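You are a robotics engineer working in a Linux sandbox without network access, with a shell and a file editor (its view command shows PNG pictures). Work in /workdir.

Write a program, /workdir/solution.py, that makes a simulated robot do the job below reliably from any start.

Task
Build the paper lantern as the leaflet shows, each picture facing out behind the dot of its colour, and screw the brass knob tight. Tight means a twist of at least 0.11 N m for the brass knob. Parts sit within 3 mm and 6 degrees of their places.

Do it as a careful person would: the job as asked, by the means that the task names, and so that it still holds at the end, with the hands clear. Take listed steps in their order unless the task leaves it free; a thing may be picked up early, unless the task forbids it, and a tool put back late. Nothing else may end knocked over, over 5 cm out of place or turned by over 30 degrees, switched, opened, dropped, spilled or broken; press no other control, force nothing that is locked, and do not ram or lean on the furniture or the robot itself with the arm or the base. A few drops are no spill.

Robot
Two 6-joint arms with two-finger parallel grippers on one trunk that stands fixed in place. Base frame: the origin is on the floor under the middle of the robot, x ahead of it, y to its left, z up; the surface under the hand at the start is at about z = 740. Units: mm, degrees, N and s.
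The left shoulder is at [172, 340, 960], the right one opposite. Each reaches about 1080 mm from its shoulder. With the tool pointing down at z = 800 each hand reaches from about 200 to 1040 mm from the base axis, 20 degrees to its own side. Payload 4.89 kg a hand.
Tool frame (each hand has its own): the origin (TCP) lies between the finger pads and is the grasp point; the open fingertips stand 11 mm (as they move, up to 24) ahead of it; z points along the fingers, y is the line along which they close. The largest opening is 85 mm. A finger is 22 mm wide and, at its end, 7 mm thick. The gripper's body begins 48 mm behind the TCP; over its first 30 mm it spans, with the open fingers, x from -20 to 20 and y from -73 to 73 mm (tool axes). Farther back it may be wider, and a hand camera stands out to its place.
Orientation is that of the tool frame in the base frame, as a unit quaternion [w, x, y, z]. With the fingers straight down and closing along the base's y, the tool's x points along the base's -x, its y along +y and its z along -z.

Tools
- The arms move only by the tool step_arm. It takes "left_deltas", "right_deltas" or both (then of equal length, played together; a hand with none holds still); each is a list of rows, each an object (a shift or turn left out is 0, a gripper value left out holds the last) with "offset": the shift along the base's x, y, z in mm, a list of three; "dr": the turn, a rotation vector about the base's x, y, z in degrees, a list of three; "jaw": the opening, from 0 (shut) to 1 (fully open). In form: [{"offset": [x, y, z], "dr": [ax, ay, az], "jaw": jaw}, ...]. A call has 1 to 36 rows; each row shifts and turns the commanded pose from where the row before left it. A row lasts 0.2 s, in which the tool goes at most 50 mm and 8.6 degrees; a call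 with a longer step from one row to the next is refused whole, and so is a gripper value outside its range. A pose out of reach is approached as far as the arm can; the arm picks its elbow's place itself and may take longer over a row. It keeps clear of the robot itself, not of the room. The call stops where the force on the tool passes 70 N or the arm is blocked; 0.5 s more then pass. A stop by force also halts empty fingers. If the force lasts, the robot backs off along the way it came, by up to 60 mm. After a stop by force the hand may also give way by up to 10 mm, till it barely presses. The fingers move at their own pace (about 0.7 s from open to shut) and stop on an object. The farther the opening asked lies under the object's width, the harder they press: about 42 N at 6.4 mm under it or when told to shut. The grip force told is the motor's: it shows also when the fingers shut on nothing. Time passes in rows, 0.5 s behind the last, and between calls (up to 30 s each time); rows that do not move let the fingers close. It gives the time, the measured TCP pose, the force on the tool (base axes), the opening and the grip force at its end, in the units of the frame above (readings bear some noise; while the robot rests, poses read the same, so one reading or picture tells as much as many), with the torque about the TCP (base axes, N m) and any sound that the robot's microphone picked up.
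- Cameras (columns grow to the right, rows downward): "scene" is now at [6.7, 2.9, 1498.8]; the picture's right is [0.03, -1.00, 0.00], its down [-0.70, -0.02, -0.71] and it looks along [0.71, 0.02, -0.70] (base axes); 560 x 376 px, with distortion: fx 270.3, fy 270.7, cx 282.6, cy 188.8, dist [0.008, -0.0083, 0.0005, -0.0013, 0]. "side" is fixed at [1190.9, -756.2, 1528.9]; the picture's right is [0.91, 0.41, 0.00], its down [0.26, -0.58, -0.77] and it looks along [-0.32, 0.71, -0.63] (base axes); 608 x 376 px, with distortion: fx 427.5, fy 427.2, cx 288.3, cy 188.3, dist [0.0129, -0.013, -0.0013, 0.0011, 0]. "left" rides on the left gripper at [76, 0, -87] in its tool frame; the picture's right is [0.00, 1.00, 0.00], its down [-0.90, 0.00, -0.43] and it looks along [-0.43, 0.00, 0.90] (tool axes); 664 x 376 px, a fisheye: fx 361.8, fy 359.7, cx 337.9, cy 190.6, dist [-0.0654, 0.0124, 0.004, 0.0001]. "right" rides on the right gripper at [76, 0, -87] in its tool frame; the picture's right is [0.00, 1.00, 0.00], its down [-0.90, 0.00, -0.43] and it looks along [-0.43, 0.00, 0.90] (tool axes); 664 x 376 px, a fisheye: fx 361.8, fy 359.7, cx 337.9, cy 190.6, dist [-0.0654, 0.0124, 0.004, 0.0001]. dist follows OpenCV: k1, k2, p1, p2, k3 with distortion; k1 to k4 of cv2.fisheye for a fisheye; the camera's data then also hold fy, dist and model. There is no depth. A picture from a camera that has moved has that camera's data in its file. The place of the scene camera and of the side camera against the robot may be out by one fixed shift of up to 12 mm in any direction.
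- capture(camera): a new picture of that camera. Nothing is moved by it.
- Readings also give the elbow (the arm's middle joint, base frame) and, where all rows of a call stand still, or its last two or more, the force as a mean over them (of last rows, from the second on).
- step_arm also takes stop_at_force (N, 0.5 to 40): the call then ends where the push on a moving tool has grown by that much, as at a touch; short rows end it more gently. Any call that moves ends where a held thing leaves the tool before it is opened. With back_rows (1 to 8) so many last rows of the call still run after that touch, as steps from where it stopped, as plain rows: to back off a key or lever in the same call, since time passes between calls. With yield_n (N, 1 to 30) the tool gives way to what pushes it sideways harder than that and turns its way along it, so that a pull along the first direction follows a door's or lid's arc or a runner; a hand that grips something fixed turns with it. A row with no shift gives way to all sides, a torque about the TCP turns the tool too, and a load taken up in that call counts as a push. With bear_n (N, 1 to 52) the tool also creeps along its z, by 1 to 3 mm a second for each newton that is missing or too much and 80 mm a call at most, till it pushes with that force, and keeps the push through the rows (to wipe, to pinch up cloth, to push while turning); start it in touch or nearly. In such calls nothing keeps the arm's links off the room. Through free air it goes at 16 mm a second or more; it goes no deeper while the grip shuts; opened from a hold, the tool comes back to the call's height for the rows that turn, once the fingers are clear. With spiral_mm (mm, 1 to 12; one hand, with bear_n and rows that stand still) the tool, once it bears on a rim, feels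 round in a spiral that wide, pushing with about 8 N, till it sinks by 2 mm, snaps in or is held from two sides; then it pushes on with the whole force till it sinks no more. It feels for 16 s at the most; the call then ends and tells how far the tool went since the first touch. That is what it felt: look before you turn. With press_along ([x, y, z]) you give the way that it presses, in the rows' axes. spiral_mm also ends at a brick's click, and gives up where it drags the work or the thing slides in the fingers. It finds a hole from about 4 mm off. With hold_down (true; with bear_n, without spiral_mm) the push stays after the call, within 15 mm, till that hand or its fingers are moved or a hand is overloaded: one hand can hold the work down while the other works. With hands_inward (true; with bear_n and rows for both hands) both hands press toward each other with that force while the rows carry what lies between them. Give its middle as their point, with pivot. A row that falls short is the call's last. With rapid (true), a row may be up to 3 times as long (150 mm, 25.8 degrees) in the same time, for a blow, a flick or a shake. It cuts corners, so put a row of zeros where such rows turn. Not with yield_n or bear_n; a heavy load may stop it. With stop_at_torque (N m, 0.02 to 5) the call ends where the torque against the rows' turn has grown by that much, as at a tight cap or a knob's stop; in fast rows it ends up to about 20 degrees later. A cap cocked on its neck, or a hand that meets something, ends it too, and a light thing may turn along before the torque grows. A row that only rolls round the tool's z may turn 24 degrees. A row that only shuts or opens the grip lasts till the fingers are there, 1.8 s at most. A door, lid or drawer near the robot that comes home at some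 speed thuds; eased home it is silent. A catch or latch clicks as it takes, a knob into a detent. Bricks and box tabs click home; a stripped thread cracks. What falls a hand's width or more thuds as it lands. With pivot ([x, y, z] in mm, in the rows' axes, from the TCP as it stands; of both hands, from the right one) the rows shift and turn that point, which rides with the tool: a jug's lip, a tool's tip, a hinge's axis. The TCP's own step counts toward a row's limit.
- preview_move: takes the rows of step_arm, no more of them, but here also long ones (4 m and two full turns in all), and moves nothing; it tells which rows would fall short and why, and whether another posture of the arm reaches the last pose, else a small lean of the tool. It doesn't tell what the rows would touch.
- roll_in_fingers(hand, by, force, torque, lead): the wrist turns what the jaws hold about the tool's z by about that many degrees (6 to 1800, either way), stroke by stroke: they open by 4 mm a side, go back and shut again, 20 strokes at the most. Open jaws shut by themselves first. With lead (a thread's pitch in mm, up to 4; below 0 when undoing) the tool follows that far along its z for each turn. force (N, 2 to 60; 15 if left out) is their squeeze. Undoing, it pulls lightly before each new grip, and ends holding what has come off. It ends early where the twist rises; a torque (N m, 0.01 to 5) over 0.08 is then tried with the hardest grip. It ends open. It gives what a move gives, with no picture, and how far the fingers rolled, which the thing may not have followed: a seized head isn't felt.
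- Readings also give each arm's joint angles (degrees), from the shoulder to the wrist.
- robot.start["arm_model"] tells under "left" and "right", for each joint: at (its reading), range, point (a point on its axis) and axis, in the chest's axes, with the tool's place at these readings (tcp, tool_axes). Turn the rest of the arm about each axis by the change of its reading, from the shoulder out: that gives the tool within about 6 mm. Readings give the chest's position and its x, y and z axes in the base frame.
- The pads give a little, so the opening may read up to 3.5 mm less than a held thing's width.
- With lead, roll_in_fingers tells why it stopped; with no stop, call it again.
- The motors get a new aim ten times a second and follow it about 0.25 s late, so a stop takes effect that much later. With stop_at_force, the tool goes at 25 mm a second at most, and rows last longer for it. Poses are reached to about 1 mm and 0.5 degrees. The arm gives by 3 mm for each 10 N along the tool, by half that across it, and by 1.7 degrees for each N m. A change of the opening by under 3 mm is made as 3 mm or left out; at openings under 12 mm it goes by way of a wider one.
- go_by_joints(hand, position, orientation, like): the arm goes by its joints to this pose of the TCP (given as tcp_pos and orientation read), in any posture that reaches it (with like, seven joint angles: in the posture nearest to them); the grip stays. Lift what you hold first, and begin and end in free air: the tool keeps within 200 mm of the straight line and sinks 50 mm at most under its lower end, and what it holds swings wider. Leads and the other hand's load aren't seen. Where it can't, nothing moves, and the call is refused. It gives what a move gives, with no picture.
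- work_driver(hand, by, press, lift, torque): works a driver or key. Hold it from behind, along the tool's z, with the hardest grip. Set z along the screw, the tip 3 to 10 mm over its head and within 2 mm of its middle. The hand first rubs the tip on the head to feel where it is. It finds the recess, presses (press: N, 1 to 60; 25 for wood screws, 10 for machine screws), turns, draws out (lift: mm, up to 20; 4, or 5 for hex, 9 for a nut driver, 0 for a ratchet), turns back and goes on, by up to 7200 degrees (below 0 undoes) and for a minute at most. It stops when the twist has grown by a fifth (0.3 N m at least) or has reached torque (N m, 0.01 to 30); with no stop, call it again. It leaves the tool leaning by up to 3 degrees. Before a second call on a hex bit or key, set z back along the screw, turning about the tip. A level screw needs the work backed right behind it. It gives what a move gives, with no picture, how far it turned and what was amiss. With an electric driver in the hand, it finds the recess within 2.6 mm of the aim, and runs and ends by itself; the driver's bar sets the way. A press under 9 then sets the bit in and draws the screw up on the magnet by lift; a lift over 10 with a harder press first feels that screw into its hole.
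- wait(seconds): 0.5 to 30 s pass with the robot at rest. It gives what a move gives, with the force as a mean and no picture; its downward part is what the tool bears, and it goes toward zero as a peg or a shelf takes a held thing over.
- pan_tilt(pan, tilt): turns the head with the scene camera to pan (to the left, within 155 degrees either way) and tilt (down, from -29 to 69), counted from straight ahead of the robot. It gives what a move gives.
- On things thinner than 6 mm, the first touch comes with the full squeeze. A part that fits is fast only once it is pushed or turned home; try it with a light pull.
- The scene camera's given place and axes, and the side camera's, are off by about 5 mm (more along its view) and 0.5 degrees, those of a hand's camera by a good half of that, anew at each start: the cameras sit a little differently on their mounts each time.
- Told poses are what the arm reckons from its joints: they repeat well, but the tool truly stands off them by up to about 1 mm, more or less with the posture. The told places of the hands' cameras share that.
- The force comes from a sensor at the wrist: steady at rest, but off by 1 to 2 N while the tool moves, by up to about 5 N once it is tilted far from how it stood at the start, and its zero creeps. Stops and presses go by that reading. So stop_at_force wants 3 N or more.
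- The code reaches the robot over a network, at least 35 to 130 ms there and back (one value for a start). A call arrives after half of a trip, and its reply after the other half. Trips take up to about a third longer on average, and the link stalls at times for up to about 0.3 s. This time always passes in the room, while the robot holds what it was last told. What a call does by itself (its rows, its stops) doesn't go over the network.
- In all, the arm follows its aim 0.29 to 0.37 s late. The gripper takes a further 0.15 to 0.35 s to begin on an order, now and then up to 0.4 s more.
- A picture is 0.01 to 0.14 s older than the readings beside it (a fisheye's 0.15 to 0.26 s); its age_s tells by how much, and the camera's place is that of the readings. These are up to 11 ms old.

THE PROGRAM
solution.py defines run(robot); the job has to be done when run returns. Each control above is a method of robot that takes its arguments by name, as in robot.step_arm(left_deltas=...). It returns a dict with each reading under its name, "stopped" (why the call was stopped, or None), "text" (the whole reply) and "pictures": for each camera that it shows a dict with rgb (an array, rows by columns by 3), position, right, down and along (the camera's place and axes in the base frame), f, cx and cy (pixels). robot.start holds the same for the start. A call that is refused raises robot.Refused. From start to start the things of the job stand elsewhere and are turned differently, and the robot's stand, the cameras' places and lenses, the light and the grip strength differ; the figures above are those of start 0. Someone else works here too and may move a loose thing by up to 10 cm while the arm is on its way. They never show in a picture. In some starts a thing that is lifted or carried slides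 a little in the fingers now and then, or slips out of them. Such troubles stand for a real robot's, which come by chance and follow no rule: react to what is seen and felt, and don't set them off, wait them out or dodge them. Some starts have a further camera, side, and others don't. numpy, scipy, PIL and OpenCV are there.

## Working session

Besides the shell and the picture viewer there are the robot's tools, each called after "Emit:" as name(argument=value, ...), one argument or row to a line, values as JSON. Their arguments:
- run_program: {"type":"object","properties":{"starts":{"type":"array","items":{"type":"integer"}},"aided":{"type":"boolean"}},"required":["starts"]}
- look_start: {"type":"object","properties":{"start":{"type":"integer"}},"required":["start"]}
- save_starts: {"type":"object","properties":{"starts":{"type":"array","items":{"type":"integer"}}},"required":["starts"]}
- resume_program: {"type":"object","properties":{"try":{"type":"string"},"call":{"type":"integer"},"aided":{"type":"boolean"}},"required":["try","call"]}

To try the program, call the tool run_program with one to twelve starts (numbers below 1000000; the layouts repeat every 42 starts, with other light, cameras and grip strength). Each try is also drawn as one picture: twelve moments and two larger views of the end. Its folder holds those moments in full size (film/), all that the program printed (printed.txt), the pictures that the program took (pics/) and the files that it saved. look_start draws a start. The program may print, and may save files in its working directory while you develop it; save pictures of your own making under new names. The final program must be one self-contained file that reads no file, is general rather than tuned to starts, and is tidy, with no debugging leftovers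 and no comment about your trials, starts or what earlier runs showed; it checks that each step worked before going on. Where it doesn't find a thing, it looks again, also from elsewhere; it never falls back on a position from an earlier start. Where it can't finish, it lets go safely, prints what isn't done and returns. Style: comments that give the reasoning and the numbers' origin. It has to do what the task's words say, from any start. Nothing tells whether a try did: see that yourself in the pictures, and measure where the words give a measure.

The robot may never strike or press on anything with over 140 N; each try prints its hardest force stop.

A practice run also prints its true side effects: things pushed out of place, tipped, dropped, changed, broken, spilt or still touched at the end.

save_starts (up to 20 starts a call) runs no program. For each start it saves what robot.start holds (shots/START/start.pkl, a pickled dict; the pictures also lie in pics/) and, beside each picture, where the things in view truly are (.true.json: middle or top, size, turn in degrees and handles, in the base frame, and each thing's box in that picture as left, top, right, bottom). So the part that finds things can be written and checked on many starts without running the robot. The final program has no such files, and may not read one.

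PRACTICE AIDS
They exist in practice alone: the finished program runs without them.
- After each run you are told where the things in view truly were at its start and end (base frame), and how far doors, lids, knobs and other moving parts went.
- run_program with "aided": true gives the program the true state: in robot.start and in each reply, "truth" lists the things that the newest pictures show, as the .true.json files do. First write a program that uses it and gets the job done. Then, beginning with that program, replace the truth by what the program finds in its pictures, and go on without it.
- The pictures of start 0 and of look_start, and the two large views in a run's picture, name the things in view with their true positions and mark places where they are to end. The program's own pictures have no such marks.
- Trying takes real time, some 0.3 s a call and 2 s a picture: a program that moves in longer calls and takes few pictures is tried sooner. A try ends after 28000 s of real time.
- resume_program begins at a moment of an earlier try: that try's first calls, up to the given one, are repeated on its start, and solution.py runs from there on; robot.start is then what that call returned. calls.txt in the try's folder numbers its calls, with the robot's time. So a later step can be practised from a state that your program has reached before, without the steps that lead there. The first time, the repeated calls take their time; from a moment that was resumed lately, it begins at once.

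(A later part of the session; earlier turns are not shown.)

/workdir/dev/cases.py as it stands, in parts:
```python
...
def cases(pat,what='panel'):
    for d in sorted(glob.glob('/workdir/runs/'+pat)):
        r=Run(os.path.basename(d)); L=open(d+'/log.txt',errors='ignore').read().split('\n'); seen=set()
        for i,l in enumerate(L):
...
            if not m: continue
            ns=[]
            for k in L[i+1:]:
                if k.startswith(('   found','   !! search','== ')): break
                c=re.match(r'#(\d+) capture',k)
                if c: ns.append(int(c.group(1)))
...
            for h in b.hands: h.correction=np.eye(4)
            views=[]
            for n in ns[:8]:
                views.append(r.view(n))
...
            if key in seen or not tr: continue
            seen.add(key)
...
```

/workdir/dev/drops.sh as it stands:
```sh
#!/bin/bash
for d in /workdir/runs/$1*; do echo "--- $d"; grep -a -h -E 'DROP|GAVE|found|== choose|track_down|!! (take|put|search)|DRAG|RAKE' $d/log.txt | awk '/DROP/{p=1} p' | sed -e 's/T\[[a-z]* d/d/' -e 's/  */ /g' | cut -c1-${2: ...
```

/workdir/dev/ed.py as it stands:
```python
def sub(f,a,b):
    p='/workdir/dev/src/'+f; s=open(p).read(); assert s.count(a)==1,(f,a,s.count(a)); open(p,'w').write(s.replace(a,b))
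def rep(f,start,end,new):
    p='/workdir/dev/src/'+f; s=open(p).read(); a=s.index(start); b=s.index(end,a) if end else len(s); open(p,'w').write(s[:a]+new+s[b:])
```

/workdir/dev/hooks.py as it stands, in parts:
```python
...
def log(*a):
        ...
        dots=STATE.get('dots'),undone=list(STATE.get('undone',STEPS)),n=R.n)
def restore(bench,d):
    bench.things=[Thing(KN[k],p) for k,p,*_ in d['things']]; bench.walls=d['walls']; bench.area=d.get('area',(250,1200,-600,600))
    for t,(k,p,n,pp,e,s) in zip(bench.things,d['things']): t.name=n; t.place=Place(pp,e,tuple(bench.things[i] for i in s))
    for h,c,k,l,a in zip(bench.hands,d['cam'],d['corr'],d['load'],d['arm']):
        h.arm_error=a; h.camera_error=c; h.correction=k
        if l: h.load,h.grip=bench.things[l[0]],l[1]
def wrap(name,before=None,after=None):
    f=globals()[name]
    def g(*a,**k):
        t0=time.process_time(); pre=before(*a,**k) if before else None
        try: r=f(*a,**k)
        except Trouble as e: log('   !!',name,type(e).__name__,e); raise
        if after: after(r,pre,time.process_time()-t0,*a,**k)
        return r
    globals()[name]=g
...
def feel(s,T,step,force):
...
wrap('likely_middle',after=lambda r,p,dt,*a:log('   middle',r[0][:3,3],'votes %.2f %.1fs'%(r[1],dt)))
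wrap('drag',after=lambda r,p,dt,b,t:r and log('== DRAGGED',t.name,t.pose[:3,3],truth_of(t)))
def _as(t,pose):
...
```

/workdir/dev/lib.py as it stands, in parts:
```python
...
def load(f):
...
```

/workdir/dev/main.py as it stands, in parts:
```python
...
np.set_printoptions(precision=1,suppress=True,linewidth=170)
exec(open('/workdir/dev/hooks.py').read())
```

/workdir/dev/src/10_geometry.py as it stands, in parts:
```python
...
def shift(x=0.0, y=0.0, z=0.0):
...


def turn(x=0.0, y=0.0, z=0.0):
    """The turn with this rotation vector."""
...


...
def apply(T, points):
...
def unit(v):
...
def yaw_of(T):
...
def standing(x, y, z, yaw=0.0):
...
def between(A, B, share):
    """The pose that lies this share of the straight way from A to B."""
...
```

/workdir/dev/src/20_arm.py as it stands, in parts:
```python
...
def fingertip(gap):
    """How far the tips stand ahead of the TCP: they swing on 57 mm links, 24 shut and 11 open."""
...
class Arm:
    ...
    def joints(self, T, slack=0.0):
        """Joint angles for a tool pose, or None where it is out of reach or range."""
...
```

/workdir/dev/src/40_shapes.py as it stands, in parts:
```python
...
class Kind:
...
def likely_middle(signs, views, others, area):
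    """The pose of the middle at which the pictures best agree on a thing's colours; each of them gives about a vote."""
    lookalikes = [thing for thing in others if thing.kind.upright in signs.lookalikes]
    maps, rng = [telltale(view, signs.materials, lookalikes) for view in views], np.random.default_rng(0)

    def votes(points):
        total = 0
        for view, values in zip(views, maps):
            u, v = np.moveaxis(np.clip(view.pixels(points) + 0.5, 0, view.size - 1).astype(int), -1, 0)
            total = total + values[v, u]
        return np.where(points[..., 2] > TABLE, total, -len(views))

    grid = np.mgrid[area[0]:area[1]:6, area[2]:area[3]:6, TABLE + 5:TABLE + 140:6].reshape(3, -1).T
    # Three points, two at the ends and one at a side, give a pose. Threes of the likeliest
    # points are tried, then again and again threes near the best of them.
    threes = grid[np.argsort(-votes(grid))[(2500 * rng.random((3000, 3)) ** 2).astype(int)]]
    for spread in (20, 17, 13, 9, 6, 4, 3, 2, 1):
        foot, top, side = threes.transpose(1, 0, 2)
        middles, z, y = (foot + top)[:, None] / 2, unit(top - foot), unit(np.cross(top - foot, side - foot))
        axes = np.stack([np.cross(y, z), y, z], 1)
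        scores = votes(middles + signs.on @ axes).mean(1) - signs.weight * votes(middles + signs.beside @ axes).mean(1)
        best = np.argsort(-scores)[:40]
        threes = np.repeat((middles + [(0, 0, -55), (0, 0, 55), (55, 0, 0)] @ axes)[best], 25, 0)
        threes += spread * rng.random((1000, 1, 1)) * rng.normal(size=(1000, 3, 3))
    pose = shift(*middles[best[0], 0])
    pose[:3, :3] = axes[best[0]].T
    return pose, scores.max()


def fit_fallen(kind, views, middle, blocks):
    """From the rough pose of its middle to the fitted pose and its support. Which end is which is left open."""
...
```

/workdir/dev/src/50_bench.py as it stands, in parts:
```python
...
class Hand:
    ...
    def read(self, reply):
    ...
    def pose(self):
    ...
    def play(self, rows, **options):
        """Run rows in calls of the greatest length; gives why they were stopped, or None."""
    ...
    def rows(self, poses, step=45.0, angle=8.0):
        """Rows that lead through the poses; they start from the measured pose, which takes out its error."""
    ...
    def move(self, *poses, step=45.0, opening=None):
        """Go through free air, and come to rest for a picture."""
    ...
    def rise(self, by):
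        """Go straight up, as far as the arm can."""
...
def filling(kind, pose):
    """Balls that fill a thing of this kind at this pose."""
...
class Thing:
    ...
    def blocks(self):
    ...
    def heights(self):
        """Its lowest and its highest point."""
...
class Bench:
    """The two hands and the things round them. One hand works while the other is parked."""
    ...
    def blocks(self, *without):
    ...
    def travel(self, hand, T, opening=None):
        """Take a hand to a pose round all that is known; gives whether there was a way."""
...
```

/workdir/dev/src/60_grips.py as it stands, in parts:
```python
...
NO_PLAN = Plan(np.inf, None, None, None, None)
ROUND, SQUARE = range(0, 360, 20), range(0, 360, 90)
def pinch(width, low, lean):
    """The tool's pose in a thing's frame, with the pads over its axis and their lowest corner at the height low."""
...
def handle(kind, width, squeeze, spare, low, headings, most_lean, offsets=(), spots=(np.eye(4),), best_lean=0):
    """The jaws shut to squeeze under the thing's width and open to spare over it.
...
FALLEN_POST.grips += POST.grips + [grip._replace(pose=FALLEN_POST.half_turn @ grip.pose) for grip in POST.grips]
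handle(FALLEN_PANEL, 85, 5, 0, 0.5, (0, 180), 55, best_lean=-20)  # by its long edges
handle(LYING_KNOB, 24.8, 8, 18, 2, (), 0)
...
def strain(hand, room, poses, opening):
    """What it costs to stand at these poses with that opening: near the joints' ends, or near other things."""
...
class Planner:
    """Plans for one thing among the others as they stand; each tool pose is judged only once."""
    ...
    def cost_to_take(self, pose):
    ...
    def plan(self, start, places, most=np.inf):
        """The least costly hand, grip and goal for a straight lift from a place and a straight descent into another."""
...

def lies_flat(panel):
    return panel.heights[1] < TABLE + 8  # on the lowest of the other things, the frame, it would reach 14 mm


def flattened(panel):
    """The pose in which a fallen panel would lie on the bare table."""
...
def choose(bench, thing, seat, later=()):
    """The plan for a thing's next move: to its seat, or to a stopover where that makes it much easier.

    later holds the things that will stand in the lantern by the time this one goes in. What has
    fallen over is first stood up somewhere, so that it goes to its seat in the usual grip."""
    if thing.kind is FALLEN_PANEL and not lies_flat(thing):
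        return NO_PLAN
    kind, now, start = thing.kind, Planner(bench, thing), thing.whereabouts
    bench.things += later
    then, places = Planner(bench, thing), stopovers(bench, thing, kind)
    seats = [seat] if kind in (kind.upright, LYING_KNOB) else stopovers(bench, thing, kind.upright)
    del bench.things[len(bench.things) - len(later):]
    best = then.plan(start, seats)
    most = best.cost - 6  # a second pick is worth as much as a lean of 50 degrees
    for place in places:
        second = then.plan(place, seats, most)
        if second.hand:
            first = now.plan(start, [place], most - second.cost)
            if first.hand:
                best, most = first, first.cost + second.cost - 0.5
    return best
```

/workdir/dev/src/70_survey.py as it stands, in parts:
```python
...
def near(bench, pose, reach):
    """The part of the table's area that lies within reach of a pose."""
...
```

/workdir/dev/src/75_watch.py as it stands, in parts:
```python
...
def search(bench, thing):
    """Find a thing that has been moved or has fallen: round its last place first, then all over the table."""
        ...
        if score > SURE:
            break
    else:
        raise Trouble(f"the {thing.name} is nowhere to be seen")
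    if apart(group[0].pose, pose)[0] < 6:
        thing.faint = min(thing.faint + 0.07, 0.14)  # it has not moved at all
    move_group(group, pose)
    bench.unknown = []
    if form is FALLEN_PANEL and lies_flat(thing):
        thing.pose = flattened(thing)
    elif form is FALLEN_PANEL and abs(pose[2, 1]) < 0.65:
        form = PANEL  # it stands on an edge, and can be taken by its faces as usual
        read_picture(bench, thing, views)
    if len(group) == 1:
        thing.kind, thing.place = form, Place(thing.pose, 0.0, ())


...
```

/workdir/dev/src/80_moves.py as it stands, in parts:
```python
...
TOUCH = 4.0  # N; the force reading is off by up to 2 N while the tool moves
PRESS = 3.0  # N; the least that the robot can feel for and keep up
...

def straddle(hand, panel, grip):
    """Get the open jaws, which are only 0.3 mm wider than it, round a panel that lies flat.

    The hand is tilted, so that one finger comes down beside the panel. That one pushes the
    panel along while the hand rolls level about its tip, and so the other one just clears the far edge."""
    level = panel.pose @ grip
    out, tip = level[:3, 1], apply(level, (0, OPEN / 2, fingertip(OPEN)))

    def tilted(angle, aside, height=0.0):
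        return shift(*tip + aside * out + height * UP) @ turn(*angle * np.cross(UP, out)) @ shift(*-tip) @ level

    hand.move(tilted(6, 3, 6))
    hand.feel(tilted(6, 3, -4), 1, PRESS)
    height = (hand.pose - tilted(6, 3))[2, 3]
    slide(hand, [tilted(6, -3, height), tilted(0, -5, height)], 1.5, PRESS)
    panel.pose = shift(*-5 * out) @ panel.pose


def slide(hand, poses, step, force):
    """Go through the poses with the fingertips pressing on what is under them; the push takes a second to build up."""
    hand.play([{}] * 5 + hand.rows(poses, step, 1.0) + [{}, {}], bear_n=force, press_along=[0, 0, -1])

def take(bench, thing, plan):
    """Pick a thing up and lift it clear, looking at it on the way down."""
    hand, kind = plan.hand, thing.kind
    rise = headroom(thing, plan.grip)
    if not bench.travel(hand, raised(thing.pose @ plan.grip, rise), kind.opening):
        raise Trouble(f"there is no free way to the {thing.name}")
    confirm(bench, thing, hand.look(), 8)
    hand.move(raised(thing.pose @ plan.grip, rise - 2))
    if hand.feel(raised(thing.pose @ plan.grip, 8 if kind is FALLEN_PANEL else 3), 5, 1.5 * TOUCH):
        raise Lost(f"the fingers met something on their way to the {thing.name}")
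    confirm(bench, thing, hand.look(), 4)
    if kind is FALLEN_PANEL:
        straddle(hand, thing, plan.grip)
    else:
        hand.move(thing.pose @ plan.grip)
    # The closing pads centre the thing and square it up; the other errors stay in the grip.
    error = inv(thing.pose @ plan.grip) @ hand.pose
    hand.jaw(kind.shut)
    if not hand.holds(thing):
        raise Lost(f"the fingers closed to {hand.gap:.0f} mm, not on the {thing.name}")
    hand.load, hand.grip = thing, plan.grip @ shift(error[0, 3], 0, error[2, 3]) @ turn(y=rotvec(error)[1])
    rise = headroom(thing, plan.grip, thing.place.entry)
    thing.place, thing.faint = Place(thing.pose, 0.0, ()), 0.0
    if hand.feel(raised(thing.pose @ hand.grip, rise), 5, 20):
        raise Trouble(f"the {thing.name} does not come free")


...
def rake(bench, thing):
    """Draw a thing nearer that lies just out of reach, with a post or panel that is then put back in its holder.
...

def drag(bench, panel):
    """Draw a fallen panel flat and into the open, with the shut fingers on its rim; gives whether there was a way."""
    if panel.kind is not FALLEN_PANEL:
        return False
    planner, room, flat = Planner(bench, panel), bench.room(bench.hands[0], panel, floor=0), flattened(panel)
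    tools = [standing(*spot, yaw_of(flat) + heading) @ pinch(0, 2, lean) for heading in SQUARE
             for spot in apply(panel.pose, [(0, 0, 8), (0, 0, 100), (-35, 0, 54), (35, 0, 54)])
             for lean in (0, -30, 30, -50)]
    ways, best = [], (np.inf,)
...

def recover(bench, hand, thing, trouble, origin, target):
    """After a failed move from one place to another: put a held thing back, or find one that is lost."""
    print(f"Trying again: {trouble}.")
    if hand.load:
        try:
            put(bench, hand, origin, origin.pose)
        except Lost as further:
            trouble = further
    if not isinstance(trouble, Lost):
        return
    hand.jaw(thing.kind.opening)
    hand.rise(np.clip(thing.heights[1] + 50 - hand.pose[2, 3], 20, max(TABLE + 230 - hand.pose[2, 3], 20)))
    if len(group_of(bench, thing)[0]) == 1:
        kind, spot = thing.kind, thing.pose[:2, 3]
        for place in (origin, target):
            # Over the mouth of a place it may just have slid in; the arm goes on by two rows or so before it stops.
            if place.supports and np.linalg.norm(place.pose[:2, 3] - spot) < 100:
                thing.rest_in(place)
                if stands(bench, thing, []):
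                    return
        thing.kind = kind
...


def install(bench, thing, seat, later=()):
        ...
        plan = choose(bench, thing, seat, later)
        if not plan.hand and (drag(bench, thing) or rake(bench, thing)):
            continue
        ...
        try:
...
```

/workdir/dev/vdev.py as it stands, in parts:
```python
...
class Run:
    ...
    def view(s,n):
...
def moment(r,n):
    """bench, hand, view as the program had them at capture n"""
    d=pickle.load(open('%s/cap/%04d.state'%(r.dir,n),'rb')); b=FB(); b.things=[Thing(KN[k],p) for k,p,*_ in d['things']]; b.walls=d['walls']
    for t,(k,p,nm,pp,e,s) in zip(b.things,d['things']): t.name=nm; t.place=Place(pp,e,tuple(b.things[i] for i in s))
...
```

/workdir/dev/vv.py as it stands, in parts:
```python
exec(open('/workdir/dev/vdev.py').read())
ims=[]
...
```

```bash
cd /workdir/dev; ./py - <<'P'
from ed import *
rep('80_moves.py','def straddle(','def take(','''def straddle(hand, panel, grip):
    """Get the open jaws, which are only 0.3 mm wider than it, round a fallen panel.

    The hand is tilted, so that one finger comes down beside the panel's higher edge. That one pushes the
    panel along while the hand rolls back about its tip, and so the other one just clears the far edge."""
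    square = panel.pose @ grip
    out, up = square[:3, 1] * np.copysign(1, square[2, 1]), (panel.pose @ inv(FALLEN_PANEL.rest))[:3, 2]
    tip = apply(square, (0, 0, fingertip(OPEN))) + OPEN / 2 * out

    def tilted(angle, aside, height=0.0):
        return shift(*tip + aside * out + height * up) @ turn(*angle * np.cross(up, out)) @ shift(*-tip) @ square

    hand.move(tilted(6, 3, 6))
    press = {"bear_n": PRESS, "press_along": list(-up)} if hand.feel(tilted(6, 3, -4), 1, PRESS) else {}
    height = max((hand.pose - tilted(6, 3))[:3, 3] @ up, -2)
    hand.play([{}] + hand.rows([tilted(6, -3, height), tilted(0, -5, height)], 1.5, 1.0) + [{}, {}], **press)
    panel.pose = shift(*-5 * out) @ panel.pose


''')
rep('80_moves.py','def drag(','def recover(','''def shove_strokes(bench, panel):
    """The free ways for a fallen panel, each with the point on its rim from which the way leads through its middle."""
    room, flat = bench.room(bench.hands[0], panel, floor=0), flattened(panel)
    for (x, z), sign, distance in itertools.product(
            [(42.5, 0), (42.5, 20), (42.5, -20), (0, 54), (25, 54), (-25, 54)], (1, -1), (30, 60, 110, 170)):
        way = distance * unit(flat[:3, :3] @ (x, 0, z)) * -sign
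        gaps = room.gaps(np.array([filling(PANEL, shift(*share * way) @ flat) for share in np.linspace(0, 1, 12)]))
        overlaps = np.maximum(2 - gaps, 0).sum(1)  # what it leans on may stay in its way, but nothing more
        if gaps[-1].min() > 5 and overlaps.max() <= 1.5 * overlaps[0]:
            yield way, apply(panel.pose, (sign * x, 0, 54 + sign * z))


def shove(bench, panel):
    """Push a fallen panel into the open with the shut fingers; gives whether there was a way to do so."""
    planner, flat, best = Planner(bench, panel), flattened(panel), (np.inf,)
    for way, rim in shove_strokes(bench, panel):
        worth = min(planner.cost_to_take(shift(*way) @ flat), 20) + np.linalg.norm(way) / 60
        for hand, heading, lean in itertools.product(bench.hands, SQUARE, (0, -20, 20, 40)):
            tool = standing(*rim - UP, yaw_of(flat) + heading) @ pinch(0, 0, lean)
            first, last = shift(*-16 * unit(way)) @ tool, shift(*way - 8 * unit(way)) @ tool
            cost = worth + (lean / 20) ** 2
            if cost < best[0]:
                cost += strain(hand, bench.room(hand), [shift(z=z) @ first for z in (0, 30, 60)], 0.0)
            if cost < best[0]:
                cost += strain(hand, planner.rooms[hand], [between(first, last, k / 6) for k in range(7)], 0.0)
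                best = min(best, (cost, hand, first, last, way), key=lambda option: option[0])
    if best[0] == np.inf or not bench.travel(best[1], shift(z=60) @ best[2], 0.0):
        return False
    _, hand, first, last, way = best
    if not hand.feel(shift(z=6) @ first, 5, TOUCH):
        hand.feel(shift(z=-2) @ first, 1, PRESS)
        hand.feel(shift(z=(hand.pose - first)[2, 3] + 1) @ last, 3, 2 * TOUCH)
        panel.pose = shift(*way) @ flat
    hand.rise(70)
    search(bench, panel)
    return True


''')
sub('80_moves.py',"if not plan.hand and (drag(bench, thing) or rake(bench, thing)):","if not plan.hand and (thing.kind is FALLEN_PANEL and shove(bench, thing) or rake(bench, thing)):")
sub('60_grips.py','''    if thing.kind is FALLEN_PANEL and not lies_flat(thing):
        return NO_PLAN
''','')
sub('60_grips.py','''def lies_flat(panel):
    return panel.heights[1] < TABLE + 8  # on the lowest of the other things, the frame, it would reach 14 mm


''','')
sub('75_watch.py','''    if form is FALLEN_PANEL and lies_flat(thing):
        thing.pose = flattened(thing)
''','''    if form is FALLEN_PANEL and thing.heights[1] < TABLE + 8:
        thing.pose = flattened(thing)  # on the lowest of the other things, the frame, it would reach 14 mm
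''')
sub('60_grips.py',"handle(FALLEN_PANEL, 85, 5, 0, 0.5, (0, 180), 55, best_lean=-20)","handle(FALLEN_PANEL, 85, 5, 0, 0.5, (0, 180), 55, [(0, 1), (-22, 0.5), (22, 0.5)], best_lean=-20)")
P
sed -i "s/wrap('drag'/wrap('shove'/" hooks.py
cat > t_lean.py <<'E'
exec(open('/workdir/dev/vdev.py').read())
import json,re,time
class FR:
    class Refused(Exception): pass
KN={k:v for k,v in list(globals().items()) if isinstance(v,Kind)}
src=open('/workdir/dev/hooks.py').read(); exec(src[src.index('def restore'):src.index('def wrap')])
for d in sorted(glob.glob('/workdir/runs/03[68]_*')):
    L=open(d+'/log.txt',errors='replace').read().splitlines(); fresh=False; want=None
    for l in L:
        if l.startswith('DROP'): fresh=True
        if fresh and 'found FALLEN_PANEL' in l: want=l; fresh=False
        m=re.match(r'#(\d+) capture',l)
        if m: n=int(m.group(1))
        if want:
            fr=FR(); fr.start=pickle.load(open('/workdir/shots/0/start.pkl','rb')); b=Bench(fr)
            ns=[int(x.split()[0][1:]) for x in L[:L.index(l)] if ' capture' in x][-5:]
            restore(b,pickle.load(open(d+'/cap/%04d.state'%n,'rb'))); r=Run(os.path.basename(d))
            for h in b.hands: r.hands[h.name].camera_error=h.camera_error; r.hands[h.name].arm_error=h.arm_error; h.told=h.parking; h.joints=h.arm.joints(h.parking); h.correction=np.eye(4)
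            t=[t for t in b.things if t.name==l.split('T[')[1].split()[0]+' panel'][0]; views=[r.view(k) for k in ns]
            p=np.array(l.split('[')[1].split(']')[0].split(),float)
            mid,_=likely_middle(SIGNS[FALLEN_PANEL],views,[o for o in b.things if o is not t],near(b,shift(*p),130))
            t.kind=FALLEN_PANEL; t.pose,s=fit_fallen(FALLEN_PANEL,views,mid,b.blocks(t))
            t.pose=min((t.pose,t.pose@t.kind.half_turn),key=lambda T:np.linalg.norm(T[:3,3]-p)); want=None
            if t.heights[1]<TABLE+8: t.pose=flattened(t)
            t.place=Place(t.pose,0.0,())
            if abs(t.pose[2,1])<.65: continue
            t0=time.time(); pl=choose(b,t,Place(np.eye(4),0,())); t1=time.time()
            got=[]; b.travel=lambda h,T,o: got.append(T) 
            shove(b,t)
            print(d[-13:],t.name[:5],'slope %.0f'%np.degrees(np.arccos(abs(t.pose[2,1]))),'take %.1f'%Planner(b,t).cost_to_take(t.pose),'plan %.1f'%pl.cost,pl.hand and pl.goal[2,3].round(),'%.0fs'%(t1-t0),'shove',bool(got),'%.0fs'%(time.time()-t1),flush=True)
E
timeout 570 ./py t_lean.py
```

```text
036_start1182 green slope 0 take inf plan inf None 15s shove True 7s
036_start1183 green slope 19 take 1.4 plan 9.0 746.0 7s shove True 6s
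036_start1183 purpl slope 6 take 0.9 plan 12.9 746.0 11s shove True 5s
036_start1184 purpl slope 14 take 6.9 plan 9.1 742.0 18s shove True 5s
036_start1185 green slope 7 take 3.1 plan 5.0 742.0 18s shove False 1s
036_start1185 red p slope 7 take 3.1 plan 4.8 742.0 18s shove False 1s
036_start1187 purpl slope 0 take 2.0 plan 4.8 746.0 0s shove True 7s
038_start1184 green slope 20 take 5.1 plan 12.1 746.0 13s shove True 6s
038_start1186 green slope 5 take 1.1 plan 2.5 746.0 0s shove True 6s
038_start1188 green slope 8 take 1.2 plan 3.8 742.0 14s shove True 10s
038_start1190 green slope 0 take 2.2 plan 6.6 746.0 2s shove True 14s
038_start1190 purpl slope 0 take 2.0 plan 3.5 742.0 17s shove True 5s
038_start1190 yello slope 14 take 0.6 plan 5.0 746.0 1s shove True 7s
038_start1191 green slope 14 take 2.1 plan 4.7 742.0 19s shove True 7s
```

```bash
cd /workdir/dev; grep -a -A70 'DROP' ../runs/038_start1189/log.txt | grep -a -v 'rows.*gap 8' | cut -c1-170 | head -48
```

```text
DROP green panel row 29
#175 t=387  right_deltas=34 rows -> [705.2, 6.8, 1255.3] F[1.1, -0.8, 0.0] T[0.09, 0.14, 0.04] gap 0.0/28.1  heard:thud, thud, thud
#176 t=389  right_deltas=1 rows -> [705.2, 6.8, 1255.3] F[0.9, -0.7, 0.0] T[0.08, 0.13, 0.04] gap 20.1/0.1  
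#177 t=390  right_deltas=4 rows -> [705.2, 6.4, 1275.3] F[1.1, -0.8, -0.1] T[0.11, 0.15, 0.03] gap 20.1/0.0  
#179 capture right
   lantern (-0.6 0.3 0.5|0.0 0.0 -0.1) sup 0.89
   follow green panel False moved (0.0 0.0 0.0|0.0 0.0 -0.0) off (0.0 0.0 0.0|0.0 0.0 -0.0) sup 0.35 0.32 T[green d[   6.6 -332.8   54.3] yaw 155.0/-90 tilt 90/0.0]
#181 capture right
   lantern (-0.3 0.3 0.1|0.1 0.0 -0.1) sup 0.84
   follow green panel False moved (0.0 0.0 0.0|0.0 0.0 -0.0) off (0.0 0.0 0.0|0.0 0.0 -0.0) sup 0.42 0.38 T[green d[   6.6 -332.8   54.3] yaw 155.0/-90 tilt 90/0.0]
#183 capture right
   lantern (-0.5 0.4 0.2|0.0 0.0 -0.0) sup 0.88
   follow green panel False moved (0.0 0.0 0.0|0.0 0.0 -0.0) off (0.0 0.0 0.0|0.0 0.0 -0.0) sup 0.32 0.31 T[green d[   6.6 -332.8   54.3] yaw 155.0/-90 tilt 90/0.0]
== SEARCH green panel [714.   14.6 740. ]
#185 capture right
#187 capture right
   middle [762.6  14.8 773.1] votes 1.55 1.1s
#189 capture right
#191 capture right
#193 capture right
   middle [849.4   0.3 792.2] votes 2.19 1.7s
#195 capture right
#197 capture right
   middle [850.3   0.4 794. ] votes 2.91 2.4s
   track_down 7 views score -0.03 10.0s T[green d[  52.6 -333.1   38.9] yaw 155.0/80 tilt 90/14.7]
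#199 capture right
   middle [850.5  -0.6 791.6] votes 2.92 2.0s
#201 capture right
#203 capture right
#205 capture right
   middle [849.9  -0.4 793.8] votes 4.26 2.4s
#207 capture right
#209 capture right
   middle [850.7  -0.4 795.4] votes 5.11 2.8s
   track_down 13 views score -0.09 11.6s T[green d[  56.3 -332.6   41.2] yaw 155.0/-18 tilt 90/4.7]
#211 capture right
   middle [554.5  -8.  772.2] votes 3.73 2.5s
#213 capture right
#215 capture right
#217 capture right
   middle [569.5 -11.3 760.9] votes 4.91 3.6s
#219 capture right
#221 capture right
   middle [562.9 -79.8 780.9] votes 5.60 4.1s
   track_down 19 views score 0.34 14.5s T[green d[-232.7 -412.3   22.1] yaw 155.0/176 tilt 90/88.9]
#224 capture left
   picture [565.5 -26.6 778.1] -4 [-11.   9.] 20
```

```bash
cd /workdir/dev; ./py - <<'P'
from ed import *
sub('40_shapes.py','''        scores = votes(middles + signs.on @ axes).mean(1) - signs.weight * votes(middles + signs.beside @ axes).mean(1)
''','''        on, beside = (votes(middles + points @ axes).mean(1) for points in (signs.on, signs.beside))
        scores = on + np.minimum(-signs.weight * beside, np.maximum(on, 0))  # bare table round nothing is no sign
''')
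P
cat t_fp.py; cat cases.py
```

```text
exec(open('/workdir/dev/cases.py').read())
what=sys.argv[2] if len(sys.argv)>2 else 'panel'; K=FALLEN_PANEL if what=='panel' else FALLEN_POST; S=SIGNS[K]
for r,name,b,t,views,trs in cases(sys.argv[1],what):
    others=[o for o in b.things if o is not t and o.pose[0,3]<1500]; blocks=b.blocks(t); out=[]
    for k in sorted({2,3,min(len(views),6),len(views)}):
        t0=time.time(); m,c=likely_middle(S,views[:k],others,near(b,t.pose,200)); pose,s=fit_fallen(K,views[:k],m,blocks); mid=apply(pose,(0,0,-K.rest[0,3]))
        tr=min(trs,key=lambda x:np.linalg.norm(mid-x['centre'])); out.append('%d: c%.1f s%.2f d%.0f'%(k,c,s,np.linalg.norm(mid-tr['centre'])))
    leads=[]
    for view in views[-3:]:
        seen,_=refine(S.body,[view],sweep(S.body,[view],[pose],3,blocks),[1,1,2,.5,.5,1],blocks)
        a,c=(refine(S.ends,[view],T,[.2,.2,.2,0,0,0],blocks,reaches=[1.5])[1] for T in (seen,seen@K.half_turn)); leads.append(round(a-c,2))
    print(r.name[-4:],name[:3],'tilt',tr['tilt'],' | '.join(out),*leads)
exec(open('/workdir/dev/vdev.py').read())
import re
def cases(pat,what='panel'):
    for d in sorted(glob.glob('/workdir/runs/'+pat)):
        r=Run(os.path.basename(d)); L=open(d+'/log.txt',errors='ignore').read().split('\n'); seen=set()
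        for i,l in enumerate(L):
            m=re.match(r'== SEARCH ((?:\w+ )?%s) \[(.*?)\]'%what,l)
            if not m: continue
            ns=[]
            for k in L[i+1:]:
                if k.startswith(('   found','   !! search','== ')): break
                c=re.match(r'#(\d+) capture',k)
                if c: ns.append(int(c.group(1)))
            b,h,v=moment(r,ns[0]); st=pickle.load(open('%s/cap/%04d.state'%(r.dir,ns[0]),'rb')); b.area=st.get('area',(250,1100,-580,580))
            for h in b.hands: h.correction=np.eye(4)
            views=[]
            for n in ns[:8]:
                views.append(r.view(n))
            tr=[x for n in ns for x in r.view(n).truth or [] if x['name'].startswith(m.group(1).split()[0]) or what=='post' and x['name'].endswith('post')]
            key=(m.group(1),tuple(np.round(np.array(tr[0]['centre'])/8)),what=='post' and i) if tr else None
            if key in seen or not tr: continue
            seen.add(key)
            yield r,m.group(1),b,min([t for t in b.things if t.name==m.group(1)],key=lambda t:np.linalg.norm(t.pose[:3,3]-np.array(m.group(2).split(),float))),views,tr
```

```bash
cd /workdir/dev; (timeout 560 ./py t_fp.py '03[68]_*' > /tmp/a.txt 2>&1 &  timeout 560 ./py t_fp.py '0[23][29]_*' post > /tmp/b.txt 2>&1; wait); cut -c1-130 /tmp/a.txt /tmp/b.txt
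```

```text
1182 gre tilt 90 2: c2.4 s0.22 d49 | 3: c4.6 s0.91 d1 | 5: c7.9 s0.87 d1 0.19 0.33 0.37
1182 gre tilt 90 2: c3.3 s0.87 d0 | 3: c5.0 s0.86 d1 | 5: c8.0 s0.83 d0 -0.35 -0.23 -0.14
1182 gre tilt 90 2: c2.8 s0.86 d1 | 3: c4.3 s0.88 d1 | 5: c7.6 s0.87 d1 -0.21 -0.27 -0.29
1182 gre tilt 84 2: c2.2 s0.39 d391 | 3: c3.1 s0.21 d387 -0.02 0.03 0.0
1183 gre tilt 72 2: c2.4 s0.49 d14 | 3: c4.5 s0.82 d1 | 5: c7.6 s0.82 d1 0.26 0.35 0.4
1183 gre tilt 79 2: c3.0 s0.87 d2 | 3: c4.7 s0.86 d2 | 5: c7.5 s0.82 d2 0.23 0.2 0.29
1183 gre tilt 90 2: c3.4 s0.97 d1 | 3: c5.0 s0.93 d1 | 5: c8.3 s0.89 d1 0.14 0.22 0.3
1183 pur tilt 96 2: c3.3 s0.93 d2 | 3: c5.0 s0.94 d2 | 5: c8.4 s0.87 d2 -0.22 -0.18 -0.32
1183 pur tilt 96 2: c3.4 s0.86 d1 | 3: c5.0 s0.91 d1 | 5: c8.1 s0.91 d1 -0.19 -0.18 -0.34
1183 pur tilt 96 2: c3.3 s0.89 d2 | 3: c5.0 s0.96 d2 | 5: c8.2 s0.88 d1 0.27 0.18 0.38
1183 pur tilt 96 2: c3.4 s0.85 d1 | 3: c4.2 s0.47 d9 | 5: c8.2 s0.90 d2 -0.17 -0.24 -0.37
1183 pur tilt 95 2: c3.3 s0.87 d1 | 3: c4.9 s0.88 d1 | 5: c8.1 s0.83 d1 -0.22 -0.23 -0.27
1183 pur tilt 90 2: c3.3 s0.94 d2 | 3: c5.0 s0.95 d1 | 5: c8.3 s0.82 d1 0.17 0.37 0.33
1183 red tilt 11 2: c1.7 s0.15 d202 | 3: c3.1 s0.79 d13 | 6: c5.0 s0.80 d1 | 7: c5.6 s0.39 d27 -0.08 0.0 -0.04
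1183 red tilt 0 2: c1.6 s0.48 d18 | 3: c2.3 s0.31 d225 | 6: c2.3 s0.42 d13 | 8: c4.2 s0.44 d16 0.0 0.02 0.02
1184 gre tilt 90 2: c2.5 s0.83 d1 | 3: c3.9 s0.83 d1 | 6: c6.2 s0.37 d17 | 7: c8.5 s0.79 d1 0.05 0.2 0.18
1184 pur tilt 90 2: c3.2 s0.88 d1 | 3: c4.8 s0.81 d2 | 5: c8.0 s0.81 d1 -0.21 -0.31 -0.4
1184 pur tilt 90 2: c3.1 s0.94 d1 | 3: c4.6 s0.94 d1 | 5: c7.8 s0.96 d1 -0.22 -0.23 -0.41
1184 pur tilt 90 2: c3.2 s0.93 d1 | 3: c4.9 s0.95 d1 | 5: c7.9 s0.87 d1 0.35 0.38 0.31
1184 red tilt 14 2: c2.6 s0.73 d121 | 3: c3.2 s0.51 d123 | 6: c7.4 s0.83 d122 | 7: c8.6 s0.82 d122 -0.03 0.21 0.21
1185 gre tilt 84 2: c2.8 s0.86 d1 | 3: c4.2 s0.79 d1 | 5: c7.0 s0.77 d1 -0.31 -0.37 -0.23
1185 red tilt 90 2: c3.2 s0.89 d234 | 3: c4.8 s0.86 d234 | 5: c7.7 s0.86 d234 -0.32 -0.15 -0.34
1186 gre tilt 90 2: c2.6 s0.59 d2 | 3: c3.7 s0.49 d2 | 5: c4.2 s0.40 d16 0.0 0.01 -0.05
1186 red tilt 83 2: c3.0 s0.83 d1 | 3: c3.7 s0.44 d22 | 5: c6.6 s0.39 d5 -0.06 0.06 -0.01
1187 pur tilt 90 2: c3.2 s0.87 d1 | 3: c4.8 s0.88 d1 | 5: c8.2 s0.85 d1 0.32 0.37 0.19
1187 pur tilt 1 2: c2.1 s0.40 d5 | 3: c2.1 s0.40 d5 -0.07 0.12
1187 red tilt 20 2: c2.2 s0.38 d30 | 3: c3.1 s0.34 d25 | 6: c6.2 s0.54 d5 0.16 0.04 0.24
1184 gre tilt 90 2: c2.9 s0.86 d1 | 3: c4.5 s0.86 d1 | 5: c7.8 s0.82 d1 0.33 0.39 0.33
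1184 gre tilt 90 2: c3.2 s0.97 d0 | 3: c4.8 s0.95 d1 | 5: c7.7 s0.86 d0 -0.34 -0.18 -0.3
1184 gre tilt 90 2: c3.3 s0.91 d0 | 3: c5.0 s0.90 d1 | 5: c8.3 s0.85 d0 -0.27 -0.2 -0.39
1184 gre tilt 90 2: c2.8 s0.62 d13 | 3: c5.0 s0.89 d1 | 5: c8.2 s0.88 d1 0.2 0.24 0.22
1186 gre tilt 85 2: c2.9 s0.90 d2 | 3: c4.3 s0.84 d2 | 5: c7.5 s0.81 d1 0.29 0.29 0.31
1188 gre tilt 82 2: c2.8 s0.71 d5 | 3: c4.8 s0.76 d0 | 5: c8.0 s0.82 d0 0.4 0.23 0.29
1188 gre tilt 82 2: c3.2 s0.80 d1 | 3: c4.9 s0.85 d1 | 5: c8.1 s0.87 d1 0.28 0.19 0.3
1189 gre tilt 90 2: c1.1 s0.51 d337 | 3: c1.4 s0.36 d102 | 6: c1.6 s0.19 d100 | 8: c0.1 s0.23 d443 0.02 0.0 -0.03
1190 gre tilt 90 2: c3.1 s0.97 d1 | 3: c4.8 s0.97 d1 | 5: c8.0 s0.97 d1 -0.24 -0.34 -0.38
1190 pur tilt 90 2: c2.5 s0.95 d1 | 3: c4.4 s0.95 d1 | 5: c7.7 s0.88 d1 -0.34 -0.39 -0.22
1190 red tilt 90 2: c2.5 s0.67 d6 | 3: c4.3 s0.85 d1 | 6: c8.1 s0.84 d1 | 7: c9.6 s0.82 d1 -0.0 -0.16 -0.13
1190 yel tilt 105 2: c3.2 s0.95 d2 | 3: c4.6 s0.90 d1 | 5: c7.5 s0.84 d1 0.29 0.2 0.35
1191 gre tilt 85 2: c1.6 s0.36 d435 | 3: c0.4 s0.32 d439 | 6: c0.5 s0.21 d493 | 8: c0.2 s0.26 d487 0.0 0.0 0.0
1191 gre tilt 86 2: c3.3 s0.85 d1 | 3: c4.8 s0.80 d1 | 5: c8.1 s0.77 d1 -0.36 -0.25 -0.2
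1072 pos tilt 90 2: c2.2 s0.88 d2 | 3: c2.5 s0.88 d1 | 6: c5.4 s0.88 d2 | 8: c7.4 s0.90 d1 -0.24 -0.2 -0.36
1072 pos tilt 90 2: c2.2 s0.92 d2 | 3: c3.4 s0.91 d2 | 6: c6.0 s0.91 d2 | 8: c7.9 s0.87 d2 0.1 0.21 0.13
1072 pos tilt 90 2: c1.8 s0.88 d1 | 3: c2.8 s0.89 d1 | 6: c5.8 s0.91 d1 0.11 0.31 0.18
1072 pos tilt 103 2: c2.0 s0.85 d1 | 3: c2.7 s0.86 d1 | 6: c5.9 s0.86 d1 -0.2 -0.18 -0.17
1072 pos tilt 90 2: c1.8 s0.91 d1 | 3: c2.8 s0.92 d1 | 6: c5.8 s0.88 d1 | 8: c7.4 s0.88 d1 0.08 0.09 0.29
1072 pos tilt 90 2: c1.0 s0.51 d47 | 3: c2.1 s0.90 d0 | 6: c4.8 s0.87 d0 | 7: c5.9 s0.87 d0 0.33 0.05 0.05
1072 pos tilt 90 2: c1.0 s0.61 d29 | 3: c2.3 s0.89 d1 | 6: c4.7 s0.90 d1 -0.33 -0.33 -0.36
1072 pos tilt 90 2: c1.0 s0.51 d60 | 3: c2.3 s0.90 d2 | 6: c4.9 s0.87 d2 0.26 0.3 0.17
1072 pos tilt 90 2: c1.2 s0.90 d1 | 3: c2.3 s0.90 d2 | 6: c4.9 s0.85 d1 | 8: c6.7 s0.80 d1 0.35 0.23 0.26
1072 pos tilt 90 2: c1.0 s0.50 d62 | 3: c2.1 s0.90 d1 | 6: c5.0 s0.90 d1 | 8: c6.9 s0.89 d1 -0.14 -0.37 -0.62
1072 pos tilt 90 2: c1.0 s0.47 d46 | 3: c2.1 s0.89 d0 | 6: c5.0 s0.89 d1 | 8: c6.6 s0.90 d1 0.15 0.12 0.45
1072 pos tilt 90 2: c1.3 s0.90 d2 | 3: c2.3 s0.90 d1 | 6: c5.1 s0.90 d1 0.21 0.29 0.24
1072 pos tilt 90 2: c1.7 s0.87 d1 | 3: c2.6 s0.90 d1 | 6: c5.5 s0.88 d1 | 8: c7.3 s0.84 d1 -0.04 0.07 0.48
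1072 pos tilt 90 2: c1.7 s0.89 d1 | 3: c2.6 s0.84 d2 | 6: c5.6 s0.85 d1 | 8: c7.4 s0.85 d1 0.01 -0.16 -0.51
1073 pos tilt 23 2: c1.3 s0.52 d6 | 3: c2.0 s0.33 d10 | 6: c4.0 s0.72 d2 | 8: c4.9 s0.61 d10 -0.04 0.09 -0.37
1073 pos tilt 23 2: c1.0 s0.45 d26 | 3: c1.1 s0.53 d13 | 6: c2.1 s0.83 d0 | 8: c3.2 s0.83 d1 -0.04 -0.22 0.0
1073 pos tilt 23 2: c0.9 s0.66 d10 | 3: c0.9 s0.70 d10 | 6: c1.7 s0.70 d6 | 8: c3.1 s0.41 d7 -0.02 0.03 0.0
1073 pos tilt 23 2: c1.5 s0.64 d19 | 3: c1.6 s0.65 d9 | 6: c3.1 s0.63 d2 | 8: c4.2 s0.78 d1 0.01 0.22 0.0
1074 pos tilt 90 2: c2.2 s0.91 d1 | 3: c3.3 s0.90 d1 | 6: c6.3 s0.89 d1 -0.15 -0.18 -0.32
1074 pos tilt 90 2: c2.0 s0.90 d1 | 3: c3.0 s0.84 d1 | 6: c5.6 s0.87 d1 0.16 0.34 0.05
1074 pos tilt 77 2: c2.1 s0.91 d1 | 3: c3.2 s0.89 d1 | 6: c5.4 s0.87 d1 0.33 0.2 0.28
1074 pos tilt 77 2: c2.1 s0.86 d2 | 3: c3.2 s0.85 d2 | 6: c5.7 s0.87 d2 | 8: c7.7 s0.85 d2 0.2 0.07 0.26
1074 pos tilt 77 2: c2.2 s0.85 d11 | 3: c3.2 s0.84 d1 | 6: c5.7 s0.86 d1 | 8: c7.7 s0.83 d1 -0.22 -0.02 -0.09
1074 pos tilt 77 2: c2.1 s0.86 d10 | 3: c3.2 s0.87 d1 | 6: c5.7 s0.86 d1 | 8: c7.6 s0.86 d1 0.28 0.07 0.04
1074 pos tilt 77 2: c2.2 s0.86 d6 | 3: c3.2 s0.86 d1 | 6: c5.8 s0.86 d1 | 8: c7.8 s0.86 d1 0.27 0.14 0.07
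1074 pos tilt 77 2: c1.0 s0.88 d2 | 3: c1.7 s0.88 d2 | 6: c3.8 s0.89 d2 | 8: c5.8 s0.88 d1 0.26 0.28 0.09
1074 pos tilt 77 2: c2.2 s0.84 d4 | 3: c3.2 s0.87 d1 | 6: c5.8 s0.85 d1 0.02 0.09 0.18
1074 pos tilt 77 2: c2.2 s0.85 d4 | 3: c3.2 s0.88 d2 | 6: c5.8 s0.85 d1 | 8: c7.7 s0.85 d1 0.35 0.28 0.31
1074 pos tilt 77 2: c2.2 s0.86 d1 | 3: c3.3 s0.86 d1 | 6: c5.8 s0.86 d1 | 8: c7.7 s0.84 d1 -0.16 -0.31 -0.25
1074 pos tilt 77 2: c2.2 s0.84 d1 | 3: c3.3 s0.85 d1 | 6: c5.9 s0.86 d1 -0.34 -0.12 -0.14
1075 pos tilt 90 2: c1.9 s0.90 d3 | 3: c2.9 s0.90 d1 | 6: c5.2 s0.90 d1 -0.51 -0.13 -0.42
1075 pos tilt 90 2: c2.2 s0.90 d0 | 3: c3.2 s0.87 d1 | 6: c5.7 s0.84 d1 | 8: c7.6 s0.86 d1 -0.15 -0.12 -0.35
1075 pos tilt 80 2: c1.7 s0.89 d1 | 3: c2.7 s0.83 d1 | 6: c5.3 s0.86 d1 -0.19 -0.57 -0.23
1075 pos tilt 90 2: c2.2 s0.89 d1 | 3: c3.3 s0.89 d1 | 6: c5.9 s0.87 d1 -0.23 -0.11 -0.3
1076 pos tilt 90 2: c2.2 s0.91 d2 | 3: c3.1 s0.85 d1 | 6: c6.4 s0.85 d1 | 8: c8.4 s0.75 d1 -0.24 -0.25 -0.45
1076 pos tilt 90 2: c1.9 s0.86 d0 | 3: c3.0 s0.88 d0 | 6: c6.0 s0.81 d0 | 8: c7.9 s0.82 d1 0.21 0.25 0.1
1076 pos tilt 90 2: c2.0 s0.88 d1 | 3: c3.2 s0.88 d1 | 6: c6.1 s0.86 d1 0.09 0.34 0.08
1078 pos tilt 90 2: c2.0 s0.86 d1 | 3: c2.8 s0.89 d1 | 6: c5.2 s0.85 d1 | 8: c7.4 s0.85 d0 0.36 0.5 0.21
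1078 pos tilt 90 2: c1.6 s0.89 d2 | 3: c2.7 s0.89 d2 | 6: c5.7 s0.85 d1 0.09 0.05 0.19
1078 pos tilt 90 2: c1.5 s0.90 d2 | 3: c2.4 s0.89 d1 | 6: c4.9 s0.83 d1 -0.08 -0.09 -0.22
1078 pos tilt 90 2: c1.5 s0.90 d3 | 3: c2.4 s0.90 d1 | 6: c4.8 s0.86 d1 0.15 0.14 0.28
1078 pos tilt 90 2: c1.5 s0.88 d1 | 3: c2.4 s0.88 d1 | 6: c4.8 s0.88 d1 0.07 0.17 0.33
1078 pos tilt 90 2: c1.7 s0.84 d1 | 3: c2.5 s0.85 d1 | 6: c5.2 s0.81 d1 -0.18 -0.03 -0.18
1078 pos tilt 90 2: c2.1 s0.89 d2 | 3: c2.4 s0.88 d1 | 6: c5.2 s0.87 d1 -0.25 -0.39 -0.39
1078 pos tilt 80 2: c2.2 s0.90 d2 | 3: c3.0 s0.86 d2 | 6: c5.3 s0.89 d1 0.29 0.18 0.2
1134 pos tilt 100 2: c2.1 s0.85 d1 | 3: c3.1 s0.85 d1 | 6: c6.2 s0.76 d1 0.32 0.35 0.39
1134 pos tilt 90 2: c1.8 s0.90 d2 | 3: c2.1 s0.91 d2 | 6: c4.7 s0.88 d1 -0.28 -0.35 -0.09
1169 pos tilt 0 2: c1.7 s0.69 d11 | 3: c1.7 s0.69 d11 -0.04 0.0
```

```bash
cd /workdir/dev; ./py - <<'P'
from ed import *
sub('40_shapes.py',"np.maximum(on, 0))  # bare table round nothing is no sign","3 * np.maximum(on, 0))  # bare table round nothing is no sign")
P
timeout 560 ./py t_fp.py '03[68]_start118[679]' | cut -c1-130
```

```text
1186 gre tilt 90 2: c2.6 s0.59 d2 | 3: c3.5 s0.49 d2 | 5: c4.3 s0.37 d16 -0.0 0.04 0.07
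1186 red tilt 83 2: c3.0 s0.83 d1 | 3: c4.3 s0.77 d1 | 5: c6.7 s0.73 d1 0.19 0.09 0.01
1187 pur tilt 90 2: c2.5 s0.45 d56 | 3: c4.9 s0.88 d1 | 5: c8.1 s0.85 d1 0.32 0.4 0.18
1187 pur tilt 1 2: c2.5 s0.51 d7 | 3: c2.5 s0.51 d7 -0.16 -0.34
1187 red tilt 20 2: c2.3 s0.36 d34 | 3: c2.9 s0.30 d29 | 6: c6.1 s0.86 d1 -0.16 -0.04 -0.29
1186 gre tilt 85 2: c2.9 s0.90 d2 | 3: c4.3 s0.89 d2 | 5: c7.5 s0.81 d1 0.29 0.29 0.33
1189 gre tilt 90 2: c1.2 s0.46 d318 | 3: c1.5 s0.24 d128 | 6: c1.4 s0.21 d107 | 8: c0.1 s0.22 d442 -0.02 0.0 -0.03
```

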